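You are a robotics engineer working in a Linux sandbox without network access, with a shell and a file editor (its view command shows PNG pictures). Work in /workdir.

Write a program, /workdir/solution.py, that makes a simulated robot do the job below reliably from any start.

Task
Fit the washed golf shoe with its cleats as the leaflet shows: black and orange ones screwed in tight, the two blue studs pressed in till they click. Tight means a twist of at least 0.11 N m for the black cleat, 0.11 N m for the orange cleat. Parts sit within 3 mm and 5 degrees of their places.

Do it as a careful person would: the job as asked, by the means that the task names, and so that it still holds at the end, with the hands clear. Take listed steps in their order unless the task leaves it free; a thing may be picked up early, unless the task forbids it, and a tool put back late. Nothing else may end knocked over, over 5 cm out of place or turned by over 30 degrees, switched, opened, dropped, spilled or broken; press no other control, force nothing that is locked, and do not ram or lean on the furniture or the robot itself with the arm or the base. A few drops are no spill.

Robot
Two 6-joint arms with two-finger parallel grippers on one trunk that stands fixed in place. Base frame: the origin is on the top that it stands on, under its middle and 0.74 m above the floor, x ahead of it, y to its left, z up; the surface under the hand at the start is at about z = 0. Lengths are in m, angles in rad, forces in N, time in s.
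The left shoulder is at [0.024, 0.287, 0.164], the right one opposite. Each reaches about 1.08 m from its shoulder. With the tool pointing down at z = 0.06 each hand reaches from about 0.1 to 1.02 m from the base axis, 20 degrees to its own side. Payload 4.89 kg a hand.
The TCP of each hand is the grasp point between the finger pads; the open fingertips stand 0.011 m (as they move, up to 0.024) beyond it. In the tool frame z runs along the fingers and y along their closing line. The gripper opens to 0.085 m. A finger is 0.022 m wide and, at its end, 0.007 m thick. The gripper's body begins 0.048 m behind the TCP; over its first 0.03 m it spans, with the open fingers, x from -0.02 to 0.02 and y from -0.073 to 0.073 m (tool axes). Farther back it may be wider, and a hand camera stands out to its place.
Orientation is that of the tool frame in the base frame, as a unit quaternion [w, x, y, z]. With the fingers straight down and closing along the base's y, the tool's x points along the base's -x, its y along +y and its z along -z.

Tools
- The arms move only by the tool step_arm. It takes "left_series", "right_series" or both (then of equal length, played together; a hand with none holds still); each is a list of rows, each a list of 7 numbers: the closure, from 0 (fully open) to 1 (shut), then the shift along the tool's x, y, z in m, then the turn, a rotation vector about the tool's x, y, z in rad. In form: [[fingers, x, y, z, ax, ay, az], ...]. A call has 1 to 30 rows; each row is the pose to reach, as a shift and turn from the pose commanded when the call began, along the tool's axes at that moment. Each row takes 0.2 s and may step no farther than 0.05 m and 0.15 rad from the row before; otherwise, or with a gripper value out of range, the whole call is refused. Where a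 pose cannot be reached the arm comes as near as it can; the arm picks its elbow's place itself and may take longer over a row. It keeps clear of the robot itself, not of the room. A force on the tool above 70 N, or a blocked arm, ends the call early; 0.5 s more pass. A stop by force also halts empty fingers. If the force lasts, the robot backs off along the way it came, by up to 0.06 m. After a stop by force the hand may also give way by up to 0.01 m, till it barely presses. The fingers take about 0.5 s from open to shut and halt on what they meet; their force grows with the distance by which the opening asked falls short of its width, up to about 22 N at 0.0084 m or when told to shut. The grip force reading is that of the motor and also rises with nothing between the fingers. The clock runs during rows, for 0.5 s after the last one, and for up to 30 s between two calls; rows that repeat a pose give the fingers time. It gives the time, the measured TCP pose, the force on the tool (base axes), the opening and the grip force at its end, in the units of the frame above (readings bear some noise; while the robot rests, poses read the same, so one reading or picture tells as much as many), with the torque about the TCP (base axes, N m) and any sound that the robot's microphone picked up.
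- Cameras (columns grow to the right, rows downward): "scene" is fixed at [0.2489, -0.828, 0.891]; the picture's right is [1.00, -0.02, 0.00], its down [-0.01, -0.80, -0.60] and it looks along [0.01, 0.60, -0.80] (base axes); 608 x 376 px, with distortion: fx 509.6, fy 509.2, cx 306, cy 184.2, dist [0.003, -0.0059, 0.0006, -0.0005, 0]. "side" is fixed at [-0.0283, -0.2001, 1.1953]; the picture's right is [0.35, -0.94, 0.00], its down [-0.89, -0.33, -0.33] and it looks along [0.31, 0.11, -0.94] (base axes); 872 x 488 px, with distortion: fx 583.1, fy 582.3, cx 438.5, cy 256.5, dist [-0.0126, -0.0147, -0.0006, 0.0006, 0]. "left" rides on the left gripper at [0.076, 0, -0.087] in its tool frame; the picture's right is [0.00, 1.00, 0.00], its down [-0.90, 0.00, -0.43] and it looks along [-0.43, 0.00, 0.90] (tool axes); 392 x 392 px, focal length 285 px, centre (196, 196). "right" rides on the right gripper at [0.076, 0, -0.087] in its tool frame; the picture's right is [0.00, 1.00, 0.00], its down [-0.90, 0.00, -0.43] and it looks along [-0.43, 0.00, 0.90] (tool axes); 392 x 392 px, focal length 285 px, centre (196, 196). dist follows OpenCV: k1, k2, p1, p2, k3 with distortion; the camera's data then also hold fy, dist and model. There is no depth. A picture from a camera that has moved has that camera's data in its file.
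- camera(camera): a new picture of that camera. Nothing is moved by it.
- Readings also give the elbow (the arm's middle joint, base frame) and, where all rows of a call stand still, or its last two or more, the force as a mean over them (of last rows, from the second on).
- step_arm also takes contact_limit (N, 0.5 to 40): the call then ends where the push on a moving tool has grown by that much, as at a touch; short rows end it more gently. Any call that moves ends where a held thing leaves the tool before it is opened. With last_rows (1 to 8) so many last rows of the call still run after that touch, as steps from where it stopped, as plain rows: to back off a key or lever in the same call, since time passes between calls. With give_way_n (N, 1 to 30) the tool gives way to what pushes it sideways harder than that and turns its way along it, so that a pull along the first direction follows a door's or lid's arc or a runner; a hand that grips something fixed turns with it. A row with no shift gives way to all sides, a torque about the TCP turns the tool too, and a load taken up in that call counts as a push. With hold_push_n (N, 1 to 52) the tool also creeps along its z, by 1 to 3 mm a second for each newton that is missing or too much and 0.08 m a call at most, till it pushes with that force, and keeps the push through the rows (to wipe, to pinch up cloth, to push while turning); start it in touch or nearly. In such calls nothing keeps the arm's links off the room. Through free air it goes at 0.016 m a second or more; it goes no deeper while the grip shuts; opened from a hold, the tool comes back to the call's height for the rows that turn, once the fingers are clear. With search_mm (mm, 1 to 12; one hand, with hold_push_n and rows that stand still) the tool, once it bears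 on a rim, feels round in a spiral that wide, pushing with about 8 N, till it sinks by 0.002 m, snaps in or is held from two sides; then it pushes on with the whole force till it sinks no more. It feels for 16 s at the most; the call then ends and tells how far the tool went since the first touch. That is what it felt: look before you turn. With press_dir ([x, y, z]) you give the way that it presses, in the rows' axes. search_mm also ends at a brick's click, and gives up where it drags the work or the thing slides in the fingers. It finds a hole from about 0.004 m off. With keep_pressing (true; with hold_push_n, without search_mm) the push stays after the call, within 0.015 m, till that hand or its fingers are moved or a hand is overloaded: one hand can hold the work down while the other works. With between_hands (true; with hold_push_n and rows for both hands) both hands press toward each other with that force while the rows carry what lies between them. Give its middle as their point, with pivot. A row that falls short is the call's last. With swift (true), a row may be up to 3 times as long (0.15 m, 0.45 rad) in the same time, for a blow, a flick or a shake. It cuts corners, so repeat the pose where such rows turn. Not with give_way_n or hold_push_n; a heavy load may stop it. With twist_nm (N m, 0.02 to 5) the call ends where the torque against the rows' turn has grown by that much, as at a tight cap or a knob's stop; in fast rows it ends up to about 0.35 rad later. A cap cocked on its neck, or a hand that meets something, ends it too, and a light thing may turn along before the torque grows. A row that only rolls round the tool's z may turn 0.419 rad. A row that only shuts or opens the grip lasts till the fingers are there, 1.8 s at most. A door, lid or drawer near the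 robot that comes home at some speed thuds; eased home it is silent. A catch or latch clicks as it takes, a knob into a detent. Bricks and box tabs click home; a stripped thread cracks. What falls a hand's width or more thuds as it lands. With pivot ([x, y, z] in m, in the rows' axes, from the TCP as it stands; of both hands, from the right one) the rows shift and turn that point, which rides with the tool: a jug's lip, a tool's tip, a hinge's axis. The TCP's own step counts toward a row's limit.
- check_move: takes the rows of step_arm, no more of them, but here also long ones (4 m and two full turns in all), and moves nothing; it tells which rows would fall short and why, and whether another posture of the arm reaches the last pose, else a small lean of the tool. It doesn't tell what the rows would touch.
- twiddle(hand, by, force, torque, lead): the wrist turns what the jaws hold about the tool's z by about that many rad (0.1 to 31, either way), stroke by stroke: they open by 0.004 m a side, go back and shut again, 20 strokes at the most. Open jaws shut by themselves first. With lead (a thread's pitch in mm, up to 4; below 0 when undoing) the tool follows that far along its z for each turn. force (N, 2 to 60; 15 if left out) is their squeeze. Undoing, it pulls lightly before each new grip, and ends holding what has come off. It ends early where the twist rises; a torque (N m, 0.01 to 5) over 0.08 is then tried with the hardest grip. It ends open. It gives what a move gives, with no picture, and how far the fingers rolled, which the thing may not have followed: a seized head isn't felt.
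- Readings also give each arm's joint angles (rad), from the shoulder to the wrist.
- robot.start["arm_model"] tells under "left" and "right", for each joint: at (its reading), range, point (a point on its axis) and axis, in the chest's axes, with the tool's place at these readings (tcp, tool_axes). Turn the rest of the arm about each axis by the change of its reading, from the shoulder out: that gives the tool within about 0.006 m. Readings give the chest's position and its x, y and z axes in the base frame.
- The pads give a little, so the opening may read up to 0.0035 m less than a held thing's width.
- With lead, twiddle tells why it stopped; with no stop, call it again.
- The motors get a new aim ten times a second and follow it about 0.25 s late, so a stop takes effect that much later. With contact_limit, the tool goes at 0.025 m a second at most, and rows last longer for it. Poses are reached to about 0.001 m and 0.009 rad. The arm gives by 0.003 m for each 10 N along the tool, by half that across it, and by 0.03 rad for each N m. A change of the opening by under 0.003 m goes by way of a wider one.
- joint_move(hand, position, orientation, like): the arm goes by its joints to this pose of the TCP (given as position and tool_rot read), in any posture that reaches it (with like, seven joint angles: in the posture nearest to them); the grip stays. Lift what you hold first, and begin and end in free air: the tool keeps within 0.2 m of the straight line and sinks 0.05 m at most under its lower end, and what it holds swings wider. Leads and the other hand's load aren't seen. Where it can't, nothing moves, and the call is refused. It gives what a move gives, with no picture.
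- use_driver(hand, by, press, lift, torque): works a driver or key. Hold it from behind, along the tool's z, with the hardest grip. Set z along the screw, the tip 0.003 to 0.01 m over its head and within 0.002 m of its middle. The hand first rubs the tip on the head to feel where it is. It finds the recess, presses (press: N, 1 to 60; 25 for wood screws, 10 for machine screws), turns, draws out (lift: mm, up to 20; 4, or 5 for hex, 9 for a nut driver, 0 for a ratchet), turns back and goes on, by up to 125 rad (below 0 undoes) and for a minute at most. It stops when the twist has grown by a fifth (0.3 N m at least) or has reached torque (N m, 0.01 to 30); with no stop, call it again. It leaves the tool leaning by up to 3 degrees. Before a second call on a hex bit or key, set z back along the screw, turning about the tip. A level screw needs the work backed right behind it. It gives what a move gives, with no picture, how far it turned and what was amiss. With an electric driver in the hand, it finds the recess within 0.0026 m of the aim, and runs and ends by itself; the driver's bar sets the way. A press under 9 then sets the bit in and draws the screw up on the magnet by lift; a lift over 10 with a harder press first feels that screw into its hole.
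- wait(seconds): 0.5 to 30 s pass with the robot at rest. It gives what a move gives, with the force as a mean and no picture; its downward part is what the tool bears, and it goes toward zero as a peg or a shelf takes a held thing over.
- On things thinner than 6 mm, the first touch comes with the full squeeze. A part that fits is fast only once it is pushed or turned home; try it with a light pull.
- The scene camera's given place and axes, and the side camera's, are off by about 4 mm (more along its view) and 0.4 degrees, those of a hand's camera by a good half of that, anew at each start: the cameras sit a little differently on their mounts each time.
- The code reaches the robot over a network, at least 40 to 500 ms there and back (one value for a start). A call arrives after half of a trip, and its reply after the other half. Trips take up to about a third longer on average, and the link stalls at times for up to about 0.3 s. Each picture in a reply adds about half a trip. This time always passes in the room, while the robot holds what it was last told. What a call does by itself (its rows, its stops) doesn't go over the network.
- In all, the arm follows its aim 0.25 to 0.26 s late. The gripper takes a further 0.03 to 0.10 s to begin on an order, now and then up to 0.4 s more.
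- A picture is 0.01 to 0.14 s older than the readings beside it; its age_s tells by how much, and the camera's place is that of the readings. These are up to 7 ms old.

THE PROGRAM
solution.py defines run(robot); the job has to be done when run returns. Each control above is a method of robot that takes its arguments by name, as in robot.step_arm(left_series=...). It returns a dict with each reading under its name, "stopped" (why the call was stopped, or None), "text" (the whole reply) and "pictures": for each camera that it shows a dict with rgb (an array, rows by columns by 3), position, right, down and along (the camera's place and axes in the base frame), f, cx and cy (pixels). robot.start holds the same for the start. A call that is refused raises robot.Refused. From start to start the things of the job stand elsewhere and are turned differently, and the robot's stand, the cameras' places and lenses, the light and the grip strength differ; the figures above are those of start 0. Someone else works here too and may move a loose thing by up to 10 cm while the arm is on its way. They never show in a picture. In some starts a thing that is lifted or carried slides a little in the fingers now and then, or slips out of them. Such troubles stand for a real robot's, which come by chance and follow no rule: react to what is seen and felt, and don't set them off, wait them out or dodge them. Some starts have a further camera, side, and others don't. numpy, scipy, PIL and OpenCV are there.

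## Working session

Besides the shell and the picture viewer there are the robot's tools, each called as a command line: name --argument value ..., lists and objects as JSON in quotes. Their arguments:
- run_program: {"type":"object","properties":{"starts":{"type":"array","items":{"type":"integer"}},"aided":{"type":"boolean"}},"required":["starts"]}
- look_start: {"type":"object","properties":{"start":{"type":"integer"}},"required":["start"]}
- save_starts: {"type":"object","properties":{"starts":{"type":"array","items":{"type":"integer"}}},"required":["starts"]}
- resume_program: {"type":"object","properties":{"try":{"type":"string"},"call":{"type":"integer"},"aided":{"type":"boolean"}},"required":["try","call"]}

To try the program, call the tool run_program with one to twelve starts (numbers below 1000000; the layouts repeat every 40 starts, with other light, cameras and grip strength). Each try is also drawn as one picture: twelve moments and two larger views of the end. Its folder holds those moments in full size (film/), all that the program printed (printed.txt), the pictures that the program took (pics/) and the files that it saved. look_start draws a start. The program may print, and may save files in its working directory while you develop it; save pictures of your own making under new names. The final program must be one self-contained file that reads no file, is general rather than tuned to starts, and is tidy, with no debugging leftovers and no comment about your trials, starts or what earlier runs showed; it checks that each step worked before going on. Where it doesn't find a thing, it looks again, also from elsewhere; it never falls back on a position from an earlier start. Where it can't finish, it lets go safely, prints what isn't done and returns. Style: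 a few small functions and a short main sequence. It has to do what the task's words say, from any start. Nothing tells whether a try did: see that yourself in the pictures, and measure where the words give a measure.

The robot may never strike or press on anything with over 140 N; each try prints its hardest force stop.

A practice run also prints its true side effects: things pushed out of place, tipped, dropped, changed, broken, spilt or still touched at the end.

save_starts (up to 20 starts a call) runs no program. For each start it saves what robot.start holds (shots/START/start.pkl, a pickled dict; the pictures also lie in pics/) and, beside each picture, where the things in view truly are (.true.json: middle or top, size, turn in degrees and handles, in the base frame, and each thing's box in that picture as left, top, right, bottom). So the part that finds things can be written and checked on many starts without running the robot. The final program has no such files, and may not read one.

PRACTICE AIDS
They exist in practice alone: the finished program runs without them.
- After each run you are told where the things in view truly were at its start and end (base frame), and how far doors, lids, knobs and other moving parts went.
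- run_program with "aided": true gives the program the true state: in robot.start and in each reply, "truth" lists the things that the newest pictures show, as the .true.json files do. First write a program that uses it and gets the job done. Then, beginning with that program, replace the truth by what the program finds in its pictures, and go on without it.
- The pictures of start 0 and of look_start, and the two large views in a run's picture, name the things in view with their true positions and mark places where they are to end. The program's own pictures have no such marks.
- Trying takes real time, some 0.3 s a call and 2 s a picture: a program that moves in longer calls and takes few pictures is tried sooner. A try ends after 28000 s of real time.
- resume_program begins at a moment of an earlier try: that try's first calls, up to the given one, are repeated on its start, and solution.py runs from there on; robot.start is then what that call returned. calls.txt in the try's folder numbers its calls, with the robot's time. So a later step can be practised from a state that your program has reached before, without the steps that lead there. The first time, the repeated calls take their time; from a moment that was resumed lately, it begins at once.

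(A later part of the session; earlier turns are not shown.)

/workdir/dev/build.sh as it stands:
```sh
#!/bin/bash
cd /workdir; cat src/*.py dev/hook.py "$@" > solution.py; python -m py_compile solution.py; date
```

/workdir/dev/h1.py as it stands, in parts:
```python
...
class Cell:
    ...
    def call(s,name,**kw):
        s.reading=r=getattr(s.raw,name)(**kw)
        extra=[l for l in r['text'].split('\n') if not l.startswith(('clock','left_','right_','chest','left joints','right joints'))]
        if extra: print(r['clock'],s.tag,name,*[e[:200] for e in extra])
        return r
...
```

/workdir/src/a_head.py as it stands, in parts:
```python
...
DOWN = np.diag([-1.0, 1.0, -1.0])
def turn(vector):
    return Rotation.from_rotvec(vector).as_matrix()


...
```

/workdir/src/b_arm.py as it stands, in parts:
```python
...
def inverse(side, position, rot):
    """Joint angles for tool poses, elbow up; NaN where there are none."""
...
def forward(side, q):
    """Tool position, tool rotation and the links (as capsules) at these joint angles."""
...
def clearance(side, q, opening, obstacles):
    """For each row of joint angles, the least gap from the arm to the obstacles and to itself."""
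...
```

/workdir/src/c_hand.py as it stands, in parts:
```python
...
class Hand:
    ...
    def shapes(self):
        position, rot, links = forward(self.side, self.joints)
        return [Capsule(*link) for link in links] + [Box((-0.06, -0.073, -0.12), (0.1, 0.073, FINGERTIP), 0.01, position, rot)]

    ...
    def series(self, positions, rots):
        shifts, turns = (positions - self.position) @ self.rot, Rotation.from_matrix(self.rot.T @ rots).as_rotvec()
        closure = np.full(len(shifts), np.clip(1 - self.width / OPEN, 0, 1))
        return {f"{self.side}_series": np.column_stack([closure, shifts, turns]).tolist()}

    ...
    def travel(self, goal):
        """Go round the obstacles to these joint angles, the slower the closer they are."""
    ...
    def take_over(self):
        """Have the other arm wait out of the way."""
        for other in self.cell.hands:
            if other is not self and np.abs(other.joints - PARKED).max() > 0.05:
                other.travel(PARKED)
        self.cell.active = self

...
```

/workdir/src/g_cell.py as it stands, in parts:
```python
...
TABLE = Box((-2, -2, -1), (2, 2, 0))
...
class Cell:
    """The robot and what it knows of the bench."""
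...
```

run_program --starts '[42,79,35,14,23,12]' --aided true

```text
start 42: the program ran to its end; ended at 209 s after 77 calls; force stops 0; side effects: none; picture: runs/017_start42/film.png
truly, at the start (base frame, m): black cleat middle [0.332, 0.377, 0.01], turned -104.0 degrees; black cleat middle [0.4, 0.185, 0.01], turned -72.0 degrees; black cleat middle [0.369, -0.26, 0.01], turned -177.0 degrees; black cleat middle [0.3, -0.064, 0.01], turned 155.0 degrees; orange cleat middle [0.476, 0.306, 0.01], turned -39.0 degrees; orange cleat middle [0.382, -0.313, 0.01], turned -7.0 degrees; blue push-in stud middle [0.143, 0.247, 0.009], turned 147.0 degrees; blue push-in stud middle [0.405, 0.033, 0.009], turned -139.0 degrees; golf shoe middle [0.308, 0.069, 0.105], turned -90.0 degrees; leaflet middle [0.535, -0.25, 0.133], turned -93.0 degrees
truly, at the end (base frame, m): black cleat middle [0.332, 0.377, 0.01], turned -104.0 degrees; black cleat middle [0.4, 0.185, 0.01], turned -72.0 degrees; black cleat middle [0.369, -0.26, 0.01], turned -177.0 degrees; black cleat middle [0.3, -0.064, 0.01], turned 155.0 degrees; orange cleat middle [0.476, 0.306, 0.01], turned -39.0 degrees; orange cleat middle [0.382, -0.313, 0.01], turned -7.0 degrees; blue push-in stud middle [0.405, 0.033, 0.009], turned -139.0 degrees; golf shoe middle [0.308, 0.069, 0.105], turned -90.0 degrees; stud rack middle [0.288, -0.195, 0.007], turned -90.0 degrees; leaflet middle [0.535, -0.25, 0.133], turned -93.0 degrees
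shoe 0.40438792
leaflet 0.8595103 [ 0.44  -0.248  0.   ] -2.5
carton 0.17589891 [0.632 0.59  0.   ]
calib [-0.074  1.029 -0.234  0.394  0.059 -1.952 -2.56   0.587 -0.63   1.214  1.396 -3.478 -1.566 -1.679 -1.633  0.654  4.127] 3533 0.16543359340597458
rack 0.8147272 [ 0.288 -0.194  0.   ] 0.0
rack 0.7971613 [0.182 0.3   0.   ] 56.0
parts bla [ 0.3   -0.064] 1.04; bla [0.332 0.378] 1.03; bla [ 0.37 -0.26] 1.02; bla [0.4   0.184] 1.01; bla [0.658 0.596] 0.78; bla [0.602 0.636] 0.68; bla [0.584 0.586] 0.67; bla [0.614 0.594] 0.55; bla [0.16 0.25] 0.51; ora [0.476 0.306] 0.99; ora [ 0.382 -0.312] 0.94; blu [0.406 0.034] 1.03; blu [0.142 0.246] 0.85;
blue push-in stud [0.143, 0.247, 0.009] 180
   [54|140.8] step left hand out of reach, approached as far as the arm can: row 17 (row 17: the arm would meet the robot's body; short by 0.007 m and 0.017 rad)
   the left arm was held up on its way
blue push-in stud [0.405, 0.033, 0.009] 0
black cleat [0.3, -0.064, 0.01] 0
208.4

start 79: the program ran to its end; ended at 185 s after 75 calls; force stops 0; side effects: none; picture: runs/017_start79/film.png
truly, at the start (base frame, m): black cleat middle [0.27, 0.018, 0.01], turned 105.0 degrees; black cleat middle [0.137, 0.13, 0.01], turned -66.0 degrees; black cleat middle [0.328, 0.031, 0.01], turned 31.0 degrees; black cleat middle [0.223, -0.035, 0.011], turned 75.0 degrees; orange cleat middle [0.265, 0.458, 0.01], turned 78.0 degrees; orange cleat middle [0.118, -0.197, 0.01], turned -144.0 degrees; blue push-in stud middle [0.203, 0.04, 0.009], turned 145.0 degrees; blue push-in stud middle [0.269, -0.268, 0.009], turned -175.0 degrees; leaflet middle [0.486, -0.168, 0.133], turned -84.0 degrees; golf shoe middle [0.258, 0.069, 0.105], turned -90.0 degrees
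truly, at the end (base frame, m): black cleat middle [0.27, 0.018, 0.01], turned 105.0 degrees; black cleat middle [0.137, 0.13, 0.01], turned -66.0 degrees; black cleat middle [0.328, 0.031, 0.01], turned 31.0 degrees; black cleat middle [0.223, -0.035, 0.011], turned 75.0 degrees; orange cleat middle [0.265, 0.458, 0.01], turned 78.0 degrees; orange cleat middle [0.118, -0.197, 0.01], turned -144.0 degrees; blue push-in stud middle [0.203, 0.04, 0.009], turned 145.0 degrees; blue push-in stud middle [0.269, -0.268, 0.009], turned -175.0 degrees; golf shoe middle [0.258, 0.069, 0.105], turned -90.0 degrees; stud rack middle [0.227, -0.092, 0.007], turned -71.0 degrees; leaflet middle [0.486, -0.168, 0.133], turned -84.0 degrees; cleat rack middle [0.238, 0.335, 0.007], turned -90.0 degrees; shoelace carton middle [0.568, 0.64, 0.03], turned -97.0 degrees
ilt: [0.106, 1.145]
   [26|62.4] step head pan, tilt: [0.106, 1.145]
   [28|67.5] step head pan, tilt: [0.106, 1.145]
   [30|70.6] step head pan, tilt: [0.106, 1.145]
   [32|74.5] step head pan, tilt: [0.106, 1.145]
   [33|78.0] step head pan, tilt: [0.106, 1.145]
   [35|83.1] step head pan, tilt: [0.106, 1.145]
   [36|86.6] step head pan, tilt: [0.106, 1.145]
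   [37|89.8] step head pan, tilt: [0.106, 1.145]
   [39|92.6] step head pan, tilt: [0.106, 1.145]
   [41|97.9] step head pan, tilt: [0.106, 1.145]
   [43|100.2] step right hand out of reach, approached as far as the arm can: row 7 (row 7: the arm would meet the other arm; short by 0.003 m and 0.052 rad) head pan, tilt: [0.106, 1.145]
   the right arm was held up on its way
   [44|102.5] step head pan, tilt: [0.106, 1.145]
   [46|107.7] step head pan, tilt: [0.106, 1.145]
   [48|110.4] step head pan, tilt: [0.106, 1.145]
   [50|114.5] step head pan, tilt: [0.106, 1.145]
   [51|118.0] step head pan, tilt: [0.106, 1.145]
calib [-0.028 -1.098 -0.219 -0.117  0.142 -3.759 -1.238  2.176 -0.45  -1.576  1.491  0.068 -2.799 -2.626 -0.003  1.119 -3.944] 3610 0.18680490122816779
rack 0.8121783 [0.238 0.334 0.   ] 0.0
rack 0.8036238 [ 0.228 -0.092  0.   ] 18.0
parts bla [0.138 0.13 ] 1.04; bla [0.33  0.032] 1.03; bla [0.272 0.018] 1.00; bla [ 0.222 -0.034] 0.96; bla [0.546 0.646] 0.63; bla [0.532 0.586] 0.61; bla [0.556 0.672] 0.60; ora [0.266 0.456] 0.63; ora [ 0.12  -0.194] 0.53; blu [0.202 0.04 ] 1.04; blu [ 0.268 -0.268] 1.01;
black cleat [0.223, -0.035, 0.011] 42
   [53|128.1] step head pan, tilt: [0.106, 1.145]
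   [55|132.5] step head pan, tilt: [0.106, 1.145]
   [56|136.0] step head pan, tilt: [0.106, 1.145]
   [58|139.9] step head pan, tilt: [0.106, 1.145]
black cleat [0.27, 0.018, 0.01] 0
   [60|142.1] step head pan, tilt: [0.106, 1.145]
   [62|148.4] step head pan, tilt: [0.106, 1.145]
   [64|154.2] step head pan, tilt: [0.106, 1.145]
   [65|158.3] step head pan, tilt: [0.106, 1.145]
blue push-in stud [0.203, 0.04, 0.009] 0
   [67|160.7] step head pan, tilt: [0.106, 1.145]
   [69|168.3] step head pan, tilt: [0.106, 1.145]
   [70|172.5] step right hand out of reach, approached as far as the arm can: row 18 (row 18: the arm would meet the robot's body; short by 0.025 m and 0.0 rad) head pan, tilt: [0.106, 1.145]
   the right arm was held up on its way
   [71|177.2] step head pan, tilt: [0.106, 1.145]
   [72|180.7] step head pan, tilt: [0.106, 1.145]
   [74|184.5] step head pan, tilt: [0.106, 1.145]
184.5

start 35: the program ran to its end; ended at 203 s after 80 calls; force stops 0; side effects: none; picture: runs/017_start35/film.png
truly, at the start (base frame, m): black cleat middle [0.244, 0.374, 0.01], turned 3.0 degrees; black cleat middle [0.3, 0.175, 0.016], turned 150.0 degrees; black cleat middle [0.18, -0.322, 0.01], turned 2.0 degrees; black cleat middle [0.289, -0.144, 0.01], turned 71.0 degrees; orange cleat middle [0.484, 0.105, 0.01], turned 154.0 degrees; orange cleat middle [0.286, -0.075, 0.01], turned 109.0 degrees; blue push-in stud middle [0.126, 0.181, 0.009], turned -26.0 degrees; blue push-in stud middle [0.192, 0.07, 0.009], turned -27.0 degrees; golf shoe middle [0.308, 0.019, 0.105], turned -90.0 degrees; leaflet middle [0.547, -0.279, 0.133], turned -92.0 degrees
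truly, at the end (base frame, m): black cleat middle [0.244, 0.374, 0.01], turned 3.0 degrees; black cleat middle [0.3, 0.175, 0.016], turned 150.0 degrees; black cleat middle [0.18, -0.322, 0.01], turned 2.0 degrees; black cleat middle [0.289, -0.144, 0.01], turned 71.0 degrees; orange cleat middle [0.484, 0.105, 0.01], turned 154.0 degrees; orange cleat middle [0.286, -0.075, 0.01], turned 109.0 degrees; blue push-in stud middle [0.126, 0.181, 0.009], turned -26.0 degrees; blue push-in stud middle [0.192, 0.07, 0.009], turned -27.0 degrees; golf shoe middle [0.308, 0.019, 0.105], turned -90.0 degrees; cleat rack middle [0.288, 0.285, 0.007], turned -90.0 degrees; stud rack middle [0.288, -0.245, 0.007], turned -90.0 degrees
0] step head pan, tilt: [0.215, 1.147]
   [26|63.4] step head pan, tilt: [0.215, 1.147]
   [28|68.3] step head pan, tilt: [0.215, 1.147]
   [30|70.5] step head pan, tilt: [0.215, 1.147]
   [32|73.9] step head pan, tilt: [0.215, 1.147]
   [33|76.9] step head pan, tilt: [0.215, 1.147]
   [35|81.9] step head pan, tilt: [0.215, 1.147]
   [36|84.9] step head pan, tilt: [0.215, 1.147]
   [37|87.9] step head pan, tilt: [0.215, 1.147]
   [39|91.2] step head pan, tilt: [0.215, 1.147]
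   [41|96.5] step head pan, tilt: [0.215, 1.147]
   [43|99.7] step head pan, tilt: [0.215, 1.147]
   [45|104.9] step head pan, tilt: [0.215, 1.147]
   [47|107.0] step head pan, tilt: [0.215, 1.147]
   [49|110.3] step head pan, tilt: [0.215, 1.147]
   [50|113.3] step head pan, tilt: [0.215, 1.147]
calib [ 1.977  1.146  0.014  1.011  0.095  0.621  1.006 -4.166  0.236  0.629 -0.435  1.61  -0.728 -1.442 -0.046  1.277  3.783] 3548 0.1925338011186748
rack 0.8260861 [ 0.288 -0.244  0.   ] 0.0
rack 0.76853013 [0.29  0.284 0.   ] 0.0
parts bla [ 0.29  -0.144] 1.03; bla [0.244 0.374] 1.02; bla [ 0.182 -0.32 ] 0.90; ora [0.484 0.106] 0.99; ora [ 0.286 -0.074] 0.99; blu [0.192 0.07 ] 1.00; blu [0.126 0.18 ] 0.93;
orange cleat [0.286, -0.075, 0.01] 0
   [52|123.0] step head pan, tilt: [0.215, 1.147]
   [54|128.8] step head pan, tilt: [0.215, 1.147]
   [55|132.7] step head pan, tilt: [0.215, 1.147]
   [57|137.5] step head pan, tilt: [0.215, 1.147]
   [58|141.3] step head pan, tilt: [0.215, 1.147]
   [59|145.1] step head pan, tilt: [0.215, 1.147]
blue push-in stud [0.192, 0.07, 0.009] 0
   [61|151.2] step head pan, tilt: [0.215, 1.147]
   [62|153.5] step right hand out of reach, approached as far as the arm can: row 9 (row 9: the arm would meet the other arm; short by 0.006 m and 0.017 rad) head pan, tilt: [0.215, 1.147]
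   the right arm was held up on its way
   [63|157.8] step head pan, tilt: [0.215, 1.147]
   [64|162.0] step head pan, tilt: [0.215, 1.147]
   [66|165.6] step head pan, tilt: [0.215, 1.147]
   [67|168.8] step head pan, tilt: [0.215, 1.147]
   [69|171.9] step head pan, tilt: [0.215, 1.147]
black cleat [0.3, 0.175, 0.016] 0
NOT SPOTTED
   [71|178.3] step head pan, tilt: [0.215, 1.147]
   [72|182.9] step head pan, tilt: [0.215, 1.147]
   [73|187.8] step head pan, tilt: [0.215, 1.147]
   [75|191.3] step head pan, tilt: [0.215, 1.147]
   [76|194.5] step head pan, tilt: [0.215, 1.147]
   [78|199.7] step head pan, tilt: [0.215, 1.147]
   [79|203.3] step head pan, tilt: [0.215, 1.147]
203.3

start 14: the program ran to its end; ended at 183 s after 74 calls; force stops 0; side effects: none; picture: runs/017_start14/film.png
truly, at the start (base frame, m): black cleat middle [0.362, 0.049, 0.01], turned 117.0 degrees; black cleat middle [0.221, -0.083, 0.01], turned -52.0 degrees; black cleat middle [0.371, -0.113, 0.01], turned -120.0 degrees; black cleat middle [0.104, -0.299, 0.01], turned -96.0 degrees; orange cleat middle [0.102, 0.208, 0.01], turned 93.0 degrees; orange cleat middle [0.187, -0.144, 0.01], turned -85.0 degrees; blue push-in stud middle [0.416, 0.215, 0.009], turned -122.0 degrees; blue push-in stud middle [0.241, -0.266, 0.009], turned -162.0 degrees; golf shoe middle [0.308, -0.081, 0.105], turned -90.0 degrees; leaflet middle [0.531, -0.351, 0.133], turned -88.0 degrees; shoelace carton middle [0.618, 0.49, 0.03], turned -97.0 degrees
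truly, at the end (base frame, m): black cleat middle [0.362, 0.049, 0.01], turned 117.0 degrees; black cleat middle [0.221, -0.083, 0.01], turned -52.0 degrees; black cleat middle [0.371, -0.113, 0.01], turned -120.0 degrees; black cleat middle [0.104, -0.299, 0.01], turned -96.0 degrees; orange cleat middle [0.102, 0.208, 0.01], turned 93.0 degrees; orange cleat middle [0.187, -0.144, 0.01], turned -85.0 degrees; blue push-in stud middle [0.416, 0.215, 0.009], turned -122.0 degrees; blue push-in stud middle [0.241, -0.266, 0.009], turned -162.0 degrees; golf shoe middle [0.308, -0.081, 0.105], turned -90.0 degrees; stud rack middle [0.288, -0.345, 0.007], turned -90.0 degrees; cleat rack middle [0.288, 0.185, 0.007], turned -90.0 degrees; leaflet middle [0.531, -0.351, 0.133], turned -88.0 degrees
3]
   [12|25.3] step head pan, tilt: [-0.122, 1.073]
   [14|28.5] step head pan, tilt: [-0.122, 1.073]
   [16|31.7] step head pan, tilt: [-0.122, 1.073]
   [18|35.1] step head pan, tilt: [-0.122, 1.073]
shoe 0.3917321
leaflet 0.8115079 [ 0.438 -0.362  0.   ] 2.0
carton 0.90909094 [0.632 0.474 0.   ]
   [20|46.4] step head pan, tilt: [-0.122, 1.073]
   [22|51.2] step head pan, tilt: [-0.122, 1.073]
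   [24|56.5] step head pan, tilt: [-0.122, 1.073]
   [26|59.9] step head pan, tilt: [-0.122, 1.073]
   [28|65.0] step head pan, tilt: [-0.122, 1.073]
   [30|67.2] step head pan, tilt: [-0.122, 1.073]
   [32|71.0] step head pan, tilt: [-0.122, 1.073]
   [33|74.4] step head pan, tilt: [-0.122, 1.073]
   [35|77.8] step head pan, tilt: [-0.122, 1.073]
   [36|80.8] step head pan, tilt: [-0.122, 1.073]
   [37|85.8] step head pan, tilt: [-0.122, 1.073]
   [39|89.2] step head pan, tilt: [-0.122, 1.073]
   [41|94.5] step head pan, tilt: [-0.122, 1.073]
   [43|97.7] step head pan, tilt: [-0.122, 1.073]
   [45|103.0] step head pan, tilt: [-0.122, 1.073]
   [47|105.4] step head pan, tilt: [-0.122, 1.073]
   [49|109.1] step head pan, tilt: [-0.122, 1.073]
calib [-0.186 -0.939 -0.281  0.678  0.161  0.757 -1.364 -2.902 -0.734  0.054  0.679 -2.325 -2.956 -2.415 -0.879 -1.393  1.098] 3526 0.1858580581165869
rack 0.8447614 [ 0.288 -0.344  0.   ] 0.0
rack 0.81965035 [0.288 0.184 0.   ] 0.0
parts bla [ 0.22  -0.084] 1.05; bla [ 0.372 -0.112] 1.05; bla [ 0.104 -0.3  ] 1.03; bla [0.366 0.048] 0.93; bla [ 0.508 -0.154] 0.74; ora [ 0.188 -0.144] 0.84; ora [0.104 0.206] 0.68; blu [0.416 0.214] 1.03; blu [ 0.24  -0.266] 1.02;
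black cleat [0.362, 0.049, 0.01] 36
   [51|120.7] step head pan, tilt: [-0.122, 1.073]
   [52|123.9] step head pan, tilt: [-0.122, 1.073]
   [54|128.1] step head pan, tilt: [-0.122, 1.073]
   [56|134.3] step head pan, tilt: [-0.122, 1.073]
   [57|139.4] step head pan, tilt: [-0.122, 1.073]
black cleat [0.371, -0.113, 0.01] 0
   [59|143.8] step head pan, tilt: [-0.122, 1.073]
   [60|147.4] step head pan, tilt: [-0.122, 1.073]
   [62|154.6] step head pan, tilt: [-0.122, 1.073]
   [63|159.0] step head pan, tilt: [-0.122, 1.073]
   [65|163.4] step head pan, tilt: [-0.122, 1.073]
   [66|166.6] step head pan, tilt: [-0.122, 1.073]
black cleat [0.221, -0.083, 0.01] 0
   [68|171.6] step head pan, tilt: [-0.122, 1.073]
   [69|174.9] step head pan, tilt: [-0.122, 1.073]
   [71|179.1] step head pan, tilt: [-0.122, 1.073]
   [73|182.6] step head pan, tilt: [-0.122, 1.073]
182.6

start 23: the program ran to its end; ended at 180 s after 74 calls; force stops 0; side effects: none; picture: runs/017_start23/film.png
truly, at the start (base frame, m): black cleat middle [0.191, 0.184, 0.01], turned 97.0 degrees; black cleat middle [0.393, 0.293, 0.01], turned -133.0 degrees; black cleat middle [0.203, -0.002, 0.01], turned 105.0 degrees; black cleat middle [0.34, -0.099, 0.01], turned 33.0 degrees; orange cleat middle [0.48, 0.073, 0.01], turned 19.0 degrees; orange cleat middle [0.294, -0.317, 0.01], turned 121.0 degrees; blue push-in stud middle [0.223, 0.092, 0.009], turned -164.0 degrees; blue push-in stud middle [0.227, -0.308, 0.008], turned -20.0 degrees; golf shoe middle [0.308, 0.019, 0.105], turned -90.0 degrees; leaflet middle [0.592, -0.185, 0.133], turned -90.0 degrees; shoelace carton middle [0.618, 0.59, 0.03], turned -97.0 degrees
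truly, at the end (base frame, m): black cleat middle [0.191, 0.184, 0.01], turned 97.0 degrees; black cleat middle [0.393, 0.293, 0.01], turned -133.0 degrees; black cleat middle [0.203, -0.002, 0.01], turned 105.0 degrees; black cleat middle [0.34, -0.099, 0.01], turned 33.0 degrees; orange cleat middle [0.48, 0.073, 0.01], turned 19.0 degrees; orange cleat middle [0.294, -0.317, 0.01], turned 121.0 degrees; blue push-in stud middle [0.223, 0.092, 0.009], turned -164.0 degrees; blue push-in stud middle [0.227, -0.308, 0.008], turned -20.0 degrees; golf shoe middle [0.308, 0.019, 0.105], turned -90.0 degrees; cleat rack middle [0.288, 0.285, 0.007], turned -90.0 degrees; stud rack middle [0.184, -0.261, 0.007], turned -76.0 degrees; shoelace carton middle [0.618, 0.59, 0.03], turned -97.0 degrees
shoe 0.37835875
leaflet 0.8069032 [ 0.502 -0.19   0.   ] -1.0
carton 0.8243336 [0.632 0.56  0.   ]
calib [-2.045  2.947 -0.188 -0.61   0.163 -0.471 -2.872  0.1    2.069 -2.85  -1.07  -0.173 -2.818 -0.308  0.422 -0.941  3.121] 3520 0.18578253144287038
rack 0.8320625 [0.288 0.284 0.   ] 0.0
rack 0.79876083 [ 0.186 -0.26   0.   ] 13.999999999999998
parts bla [ 0.204 -0.002] 1.06; bla [0.192 0.184] 1.05; bla [ 0.342 -0.098] 1.04; bla [0.392 0.292] 1.00; ora [0.48  0.074] 0.99; ora [ 0.294 -0.316] 0.84; blu [0.222 0.092] 1.02; blu [ 0.228 -0.31 ] 0.92;
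blue push-in stud [0.227, -0.308, 0.008] 45
black cleat [0.203, -0.002, 0.01] 0
blue push-in stud [0.223, 0.092, 0.009] 0
179.8

start 12: the program ran to its end; ended at 196 s after 74 calls; force stops 0; side effects: none; picture: runs/017_start12/film.png
truly, at the start (base frame, m): black cleat middle [0.133, 0.275, 0.01], turned -115.0 degrees; black cleat middle [0.197, 0.037, 0.01], turned -30.0 degrees; black cleat middle [0.153, -0.229, 0.01], turned -172.0 degrees; black cleat middle [0.203, -0.214, 0.01], turned -79.0 degrees; orange cleat middle [0.297, 0.13, 0.011], turned -67.0 degrees; orange cleat middle [0.403, -0.126, 0.01], turned -146.0 degrees; blue push-in stud middle [0.247, -0.101, 0.009], turned -61.0 degrees; blue push-in stud middle [0.14, -0.191, 0.009], turned -175.0 degrees; leaflet middle [0.577, -0.344, 0.133], turned -87.0 degrees; golf shoe middle [0.308, -0.081, 0.105], turned -90.0 degrees; cleat rack middle [0.288, 0.185, 0.007], turned -90.0 degrees; shoelace carton middle [0.618, 0.49, 0.03], turned -97.0 degrees
truly, at the end (base frame, m): black cleat middle [0.133, 0.275, 0.01], turned -115.0 degrees; black cleat middle [0.197, 0.037, 0.01], turned -30.0 degrees; black cleat middle [0.153, -0.229, 0.01], turned -172.0 degrees; black cleat middle [0.203, -0.214, 0.01], turned -79.0 degrees; orange cleat middle [0.297, 0.13, 0.011], turned -67.0 degrees; orange cleat middle [0.403, -0.126, 0.01], turned -146.0 degrees; blue push-in stud middle [0.247, -0.101, 0.009], turned -61.0 degrees; blue push-in stud middle [0.14, -0.191, 0.009], turned -175.0 degrees; golf shoe middle [0.308, -0.081, 0.105], turned -90.0 degrees; leaflet middle [0.577, -0.344, 0.133], turned -87.0 degrees; stud rack middle [0.288, -0.345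, 0.007], turned -90.0 degrees; cleat rack middle [0.288, 0.185, 0.007], turned -90.0 degrees
shoe 0.35753
leaflet 0.75486106 [ 0.486 -0.352  0.   ] 2.0
carton 0.90909094 [0.624 0.472 0.   ]
calib [-2.174 -1.001 -0.314  1.881  0.062 -1.021  0.033  4.785 -0.532 -3.806 -1.812  6.133 -1.795 -1.057 -1.905 -1.733 -0.287] 3569 0.19526136290896645
rack 0.8321865 [ 0.288 -0.344  0.   ] 0.0
rack 0.80951077 [0.288 0.184 0.   ] 0.0
parts bla [0.198 0.036] 1.06; bla [ 0.204 -0.214] 1.03; bla [0.132 0.274] 1.03; bla [ 0.154 -0.23 ] 1.01; ora [ 0.402 -0.126] 0.99; ora [0.298 0.13 ] 0.92; blu [ 0.246 -0.1  ] 1.03; blu [ 0.14 -0.19] 1.01;
orange cleat [0.297, 0.13, 0.011] 43
blue push-in stud [0.247, -0.101, 0.009] 0
orange cleat [0.403, -0.126, 0.01] 0
195.3
```

```bash
cd /workdir; sed -i "s/'chest','left joints'/'chest','head pan','left joints'/" dev/hook.py; cat > dev/h3.py <<'E'
def run(robot):
    cell=Cell(robot); R,L=cell.hands; R.take_over()
    R.travel(inverse('right',np.array([.3,-.15,.36]),DOWN))
    rng=np.random.default_rng(1); out=[]
    zones=[((0.05,-.2,.02),(.22,.2,.2),MAST,330),((0.0,-.5,.02),(.3,-.2,.06),[],120),((0.0,.1,.02),(.3,.4,.2),L.shapes(),100)]
    for lo,hi,ob,N in zones:
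        n=0
        while n<N:
            p=rng.uniform(lo,hi,(200,3)); Rm=turn(rng.uniform(0,6.3,(200,1))*Z)@DOWN@turn(rng.uniform(-.85,1.1,(200,1))*Y)
            q=inverse('right',p,Rm); g=clearance('right',q,0.035,ob); ga=clearance('right',q,0.035,MAST+L.shapes()+[TABLE])
            for k in np.flatnonzero((g>-0.01)&(g<0.03)&(ga>-0.01))[:10]:
                u=1-np.linspace(1,0,31)[1:]**2.5
                qs=R.joints+u[:,None]*(q[k]-R.joints)
                if clearance('right',qs[:22],0.035,MAST+L.shapes()).min()<0.015: continue
                R.width=0.035
                P,Rr,_=forward('right',qs)
                try: r=robot.check_move(**R.series(P,Rr))
                except robot.Refused as e: print(e); continue
                out.append((qs,r['text'])); n+=1
                if n<3: print(list(r.keys()),r['text'][:600])
    _pk.dump((out,L.joints),open('log.pkl','wb'))
E
dev/build.sh dev/h3.py
```

```text
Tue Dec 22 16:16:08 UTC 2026
```

run_program --starts '[6]'

```text
start 6: the program ran to its end; ended at 193 s after 563 calls; force stops 0; side effects: none; picture: runs/018_start6/film.png
truly, at the start (base frame, m): black cleat middle [0.335, -0.042, 0.01], turned 134.0 degrees; black cleat middle [0.081, -0.01, 0.01], turned 19.0 degrees; black cleat middle [0.301, -0.139, 0.01], turned 67.0 degrees; black cleat middle [0.178, -0.234, 0.01], turned -22.0 degrees; orange cleat middle [0.107, -0.175, 0.01], turned -92.0 degrees; orange cleat middle [0.238, -0.428, 0.01], turned 162.0 degrees; blue push-in stud middle [0.278, 0.151, 0.009], turned -144.0 degrees; blue push-in stud middle [0.111, -0.306, 0.009], turned 69.0 degrees; leaflet middle [0.451, -0.331, 0.133], turned -92.0 degrees; golf shoe middle [0.208, -0.081, 0.105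], turned -90.0 degrees
truly, at the end (base frame, m): black cleat middle [0.335, -0.042, 0.01], turned 134.0 degrees; black cleat middle [0.081, -0.01, 0.01], turned 19.0 degrees; black cleat middle [0.301, -0.139, 0.01], turned 67.0 degrees; black cleat middle [0.178, -0.234, 0.01], turned -22.0 degrees; orange cleat middle [0.107, -0.175, 0.01], turned -92.0 degrees; orange cleat middle [0.238, -0.428, 0.01], turned 162.0 degrees; blue push-in stud middle [0.278, 0.151, 0.009], turned -144.0 degrees; blue push-in stud middle [0.111, -0.306, 0.009], turned 69.0 degrees; golf shoe middle [0.208, -0.081, 0.105], turned -90.0 degrees; leaflet middle [0.451, -0.331, 0.133], turned -92.0 degrees; stud rack middle [0.188, -0.345, 0.007], turned -90.0 degrees
['stopped', 'text', 'every row is in reach', 'pictures'] every row is in reach
['stopped', 'text', 'every row is in reach', 'pictures'] every row is in reach
['stopped', 'text', 'every row is in reach', 'pictures'] every row is in reach
['stopped', 'text', 'right hand would fall short', 'pictures'] right hand would fall short: row 26, 27, 28, 29, 30 (row 26: the arm would meet the robot's body; short by 0.003 m and 0.017 rad; no clear posture reaches the last pose from here; it does with the tool turned by [-0.192, -0.175, 0.0] rad about the base axes)
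['stopped', 'text', 'every row is in reach', 'pictures'] every row is in reach
['stopped', 'text', 'right hand would fall short', 'pictures'] right hand would fall short: row 19, 20, 21, 22, 23, 24, 25, 26, 27, 28, 29, 30 (row 19: the arm would meet the other arm; short by 0.013 m and 0.017 rad; no clear posture reaches the last pose from here; it does with the tool turned by [0.454, 0.192, 0.157] rad about the base axes)
```

```bash
cd /workdir && ls src dev tmp runs && wc -l src/* && cat src/a_head.py src/b_arm.py
```

```text
dev:
base.py
build.sh
e1.py
e2.py
e3.py
e4.py
e5.py
e6.py
e7.py
e8.py
e9.py
h1.py
h2.py
h3.py
hook.py
off.py
rect.py
sock.py
sock2.py

runs:
003_start0
004_start0
005_start0
006_start0
007_start0
008_start9
009_start9
010_start9
011_start9
012_start9
013_start9
014_start12
014_start19
014_start2
014_start23
014_start3
014_start34
014_start38
014_start39
015_start0
016_start2
016_start39
017_start12
017_start14
017_start23
017_start35
017_start42
017_start79
018_start6

src:
a_head.py
b_arm.py
c_hand.py
d_view.py
e_scene.py
f_part.py
g_cell.py

tmp:
crop.py
leaf.py
m.png
m2.png
mont.py
show.py
t1.py
t2.py
t3.py
t4.py
t5.py
t6.py
t7.py
t8.py
truth40.pkl
   42 src/a_head.py
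  148 src/b_arm.py
  123 src/c_hand.py
   83 src/d_view.py
  114 src/e_scene.py
  145 src/f_part.py
  136 src/g_cell.py
  791 total
"""Fit a golf shoe with its cleats and studs, in the order that the leaflet shows."""
from dataclasses import dataclass, field
from itertools import product

import cv2
import numpy as np
from scipy import ndimage, optimize
from scipy.sparse.csgraph import shortest_path
from scipy.spatial.transform import Rotation

X, Y, Z = np.eye(3)
DOWN = np.diag([-1.0, 1.0, -1.0])


def turn(vector):
    return Rotation.from_rotvec(vector).as_matrix()


def norm(v):
    return np.sqrt(dot(v, v))


def unit(v):
    return v / norm(v)[..., None]


def dot(a, b):
    return np.einsum("...i,...i", a, b)


def heading(angle):
    return np.stack([np.cos(angle), np.sin(angle), np.zeros_like(angle)], -1)


def slant(azimuth, lean):
    """The direction that leans this many degrees from the vertical toward an azimuth."""
    return heading(np.radians(azimuth)) * np.sin(np.radians(lean)) + Z * np.cos(np.radians(lean))


def steps(a, b, count):
    return np.linspace(np.asarray(a, float), np.asarray(b, float), count)


# ---------------------------------------------------------------- the arms' geometry

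SHOULDER = np.array([0.06, -0.42, 0.164])  # of the right arm; the left one is its mirror image
MIRROR = {"right": np.array([1.0, 1, 1]), "left": np.array([1.0, -1, 1])}
UPPER_ARM, FOREARM, WRIST_OFFSET, WRIST, HAND = 0.425, 0.392, 0.134, 0.1, 0.242
JOINT_LOW = np.array([-2.9, -1.6, 0.15, -1.1, 0.3, -3.0])
JOINT_HIGH = np.array([2.9, 1.9, 2.82, 4.7, 2.84, 3.0])
FINGERTIP = 0.024  # beyond the TCP


def inverse(side, position, rot):
    """Joint angles for tool poses, elbow up; NaN where there are none."""
    m = MIRROR[side]
    x, z = rot[..., 0] * m, rot[..., 2] * m
    wrist = position * m - HAND * z - SHOULDER
    with np.errstate(invalid="ignore", divide="ignore"):
        pan = np.arctan2(wrist[..., 1], wrist[..., 0]) - np.arcsin(WRIST_OFFSET / norm(wrist[..., :2]))
        out, across = heading(pan), heading(pan + np.pi / 2)
        link = unit(np.cross(z, across))
        reach, rise = dot(wrist - WRIST * link, out), dot(wrist - WRIST * link, Z)
        elbow = np.arccos((reach**2 + rise**2 - UPPER_ARM**2 - FOREARM**2) / (2 * UPPER_ARM * FOREARM))
        lift = np.arctan2(reach, rise) - np.arctan2(FOREARM * np.sin(elbow), UPPER_ARM + FOREARM * np.cos(elbow))
        pitch = lift + elbow + np.arctan2(link[..., 2], dot(link, out))
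        roll = np.arctan2(-dot(x, np.cross(z, link)), -dot(x, link))
        q = np.stack([pan, lift, elbow, pitch, np.arccos(dot(z, across)), roll], -1)
    return np.where(((q > JOINT_LOW) & (q < JOINT_HIGH)).all(-1, keepdims=True), q, np.nan)


def forward(side, q):
    """Tool position, tool rotation and the links (as capsules) at these joint angles."""
    pan, lift, bend, pitch, swing, roll = np.moveaxis(q[..., None], -2, 0)
    out, across = heading(pan[..., 0]), heading(pan[..., 0] + np.pi / 2)
    elbow = SHOULDER + UPPER_ARM * (out * np.sin(lift) + Z * np.cos(lift))
    end = elbow + FOREARM * (out * np.sin(lift + bend) + Z * np.cos(lift + bend))
    link = out * np.cos(lift + bend - pitch) - Z * np.sin(lift + bend - pitch)
    z = np.cos(swing) * across + np.sin(swing) * np.cross(across, link)
    x = -np.cos(roll) * link - np.sin(roll) * np.cross(z, link)
    knuckle = end + WRIST_OFFSET * across
    wrist = knuckle + WRIST * link
    base, m = SHOULDER + 0 * out, MIRROR[side]
    links = [(base - 0.164 * Z, base, 0.066), (base, base + 0.16 * across, 0.062),
             (base + 0.138 * across, elbow + 0.138 * across, 0.054), (elbow, elbow + 0.15 * across, 0.06),
             (elbow + 0.007 * across, end + 0.007 * across, 0.042), (end - 0.02 * across, knuckle, 0.043),
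             (knuckle - 0.025 * link, wrist, 0.043), (wrist - 0.025 * z, wrist + 0.125 * z, 0.041)]
    rot = np.stack([x * m, np.cross(z * m, x * m), z * m], -1)
    return (wrist + HAND * z) * m, rot, [(a * m, b * m, r) for a, b, r in links]


def hand_spheres(opening):
    """The gripper and its camera as spheres (x, y, z, radius) in the tool frame."""
    h = opening / 2
    finger = [(x, h + 0.0035, z, 0.0035) for x in (-0.0078, 0, 0.0078) for z in (0.021, 0.014, 0.007)]
    finger += [(x, h + 0.007, z, 0.008) for x in (-0.005, 0.005) for z in (-0.002, -0.012)]
    finger += list(steps((0, h + 0.014, -0.024, 0.015), (0, 0.055, -0.069, 0.018), 4))
    finger += [(0, 0.022, -0.066, 0.022), (0, 0.018, -0.088, 0.024), (-0.046, 0.007, -0.09, 0.014),
               (-0.046, 0.007, -0.108, 0.014)]
    body = [(0, 0, -0.066, 0.021), (0, 0, -0.112, 0.039), (0.083, 0, -0.097, 0.02), (0.055, 0, -0.114, 0.01)]
    return np.vstack([finger, np.array(finger) * [1, -1, 1, 1], body])


class Capsule:
    def __init__(self, a, b, radius):
        self.core, self.radius = np.stack([a, b], -2).astype(float), radius

    def distance(self, p):
        a, span = self.core[..., :1, :], np.diff(self.core, axis=-2)
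        along = np.clip(dot(p - a, span) / dot(span, span), 0, 1)
        return norm(p - a - along[..., None] * span) - self.radius


class Box:
    def __init__(self, low, high, radius=0.0, origin=np.zeros(3), rot=np.eye(3)):
        self.middle, self.rot, self.radius = origin + rot @ np.add(low, high) / 2, rot, radius
        self.half = np.subtract(high, low) / 2 - radius
        self.core = self.middle + (np.array(list(product((-1, 1), repeat=3))) * self.half) @ rot.T

    def distance(self, p):
        d = np.abs((p - self.middle) @ self.rot) - self.half
        return norm(np.maximum(d, 0)) + np.minimum(d.max(-1), 0) - self.radius


class Cylinder:
    def __init__(self, foot, radius, height):
        self.foot, self.size, self.radius = foot, np.array([radius, height]), 0.0
        self.core = np.vstack([foot + radius * heading(np.arange(16) * np.pi / 8) + z * Z for z in (0, height)])

    def distance(self, p):
        d = np.stack([norm((p - self.foot)[..., :2]), p[..., 2]], -1) - self.size
        return norm(np.maximum(d, 0)) + np.minimum(d.max(-1), 0)


MAST = [Cylinder(np.zeros(3), 0.051, 0.078), Box((-0.125, -0.03, 0.075), (0.077, 0.03, 0.122)),
        Capsule((0, 0, 0.11), (-0.16, 0, 0.78), 0.023), Box((-0.2, -0.11, 0.74), (-0.05, 0.11, 0.9))]


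def clearance(side, q, opening, obstacles):
    """For each row of joint angles, the least gap from the arm to the obstacles and to itself."""
    solved = np.isfinite(q).all(1)
    position, rot, links = forward(side, q[solved])
    hand = hand_spheres(opening)
    centres = [position[:, None] + np.einsum("nij,kj->nki", rot, hand[:, :3])]
    radii = [hand[:, 3]]
    for (a, b, radius), count in zip(links[:0:-1], (6, 4, 5, 11, 3, 9, 3)):
        centres.append(np.moveaxis(steps(a, b, count), 0, 1))
        radii.append(np.full(count, radius))
    ends = np.cumsum([len(r) for r in radii])
    centres, radii = np.concatenate(centres, 1), np.concatenate(radii)
    checks = [(shape, ends[-1]) for shape in obstacles]
    checks += [(Capsule(*link), ends[3]) for link in links[:3]] + [(Capsule(*links[4]), ends[0])]
    gaps = np.full(len(q), -1.0)
    gaps[solved] = np.min([(shape.distance(centres[:, :n]) - radii[:n]).min(1) for shape, n in checks], 0)
    return gaps


def route(side, start, goal, opening, obstacles):
    """Joint waypoints from start to goal that keep clear of the obstacles, or None."""
    ends = np.array([start, goal])
    end_gaps, (end_places, end_rots, _) = clearance(side, ends, opening, obstacles), forward(side, ends)

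    def is_free(q):
        leeway = 0.8 * end_gaps - 0.001 + 0.1 * norm(forward(side, q)[0][:, None] - end_places) ** 1.5 / 0.1**0.5
        return clearance(side, q, opening, obstacles) >= np.minimum(0.03, leeway.min(1))

    nodes = [inverse(side, place + length * away, rot) for place, rot in zip(end_places, end_rots)
             for away in (Z, -rot[:, 2], unit(Z - rot[:, 2]), *heading(np.arange(6) * np.pi / 3) + 0.5 * Z)
             for length in (0.05, 0.12, 0.22)]
    high = np.random.default_rng(0).normal([0, -0.1, 1.55, 1.45, 1.57, 0], [0.4, 0.25, 0.3, 0.4, 0.3, 0.3], (30, 6))
    high[:, [0, 5]] += steps(start, goal, 30)[:, [0, 5]]
    nodes = np.vstack([nodes, np.clip(high, JOINT_LOW, JOINT_HIGH)])
    nodes = np.vstack([ends, nodes[is_free(nodes)]])
    length = 0.1 + norm((nodes[:, None] - nodes) * [2, 2, 2, 1, 1, 0.5])
    tried = set()
    for _ in range(400):
        before, path = shortest_path(length, "D", indices=0, return_predecessors=True)[1], [1]
        while path[0] > 0:
            path.insert(0, before[path[0]])
        if path[0] < 0:
            break
        untried = [edge for edge in zip(path, path[1:]) if edge not in tried]
        if not untried:
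            return nodes[path]
        for a, b in untried:
            tried |= {(a, b), (b, a)}
            if not is_free(steps(nodes[a], nodes[b], int(20 * length[a, b]) + 6)).all():
                length[a, b] = length[b, a] = np.inf
    return None
```

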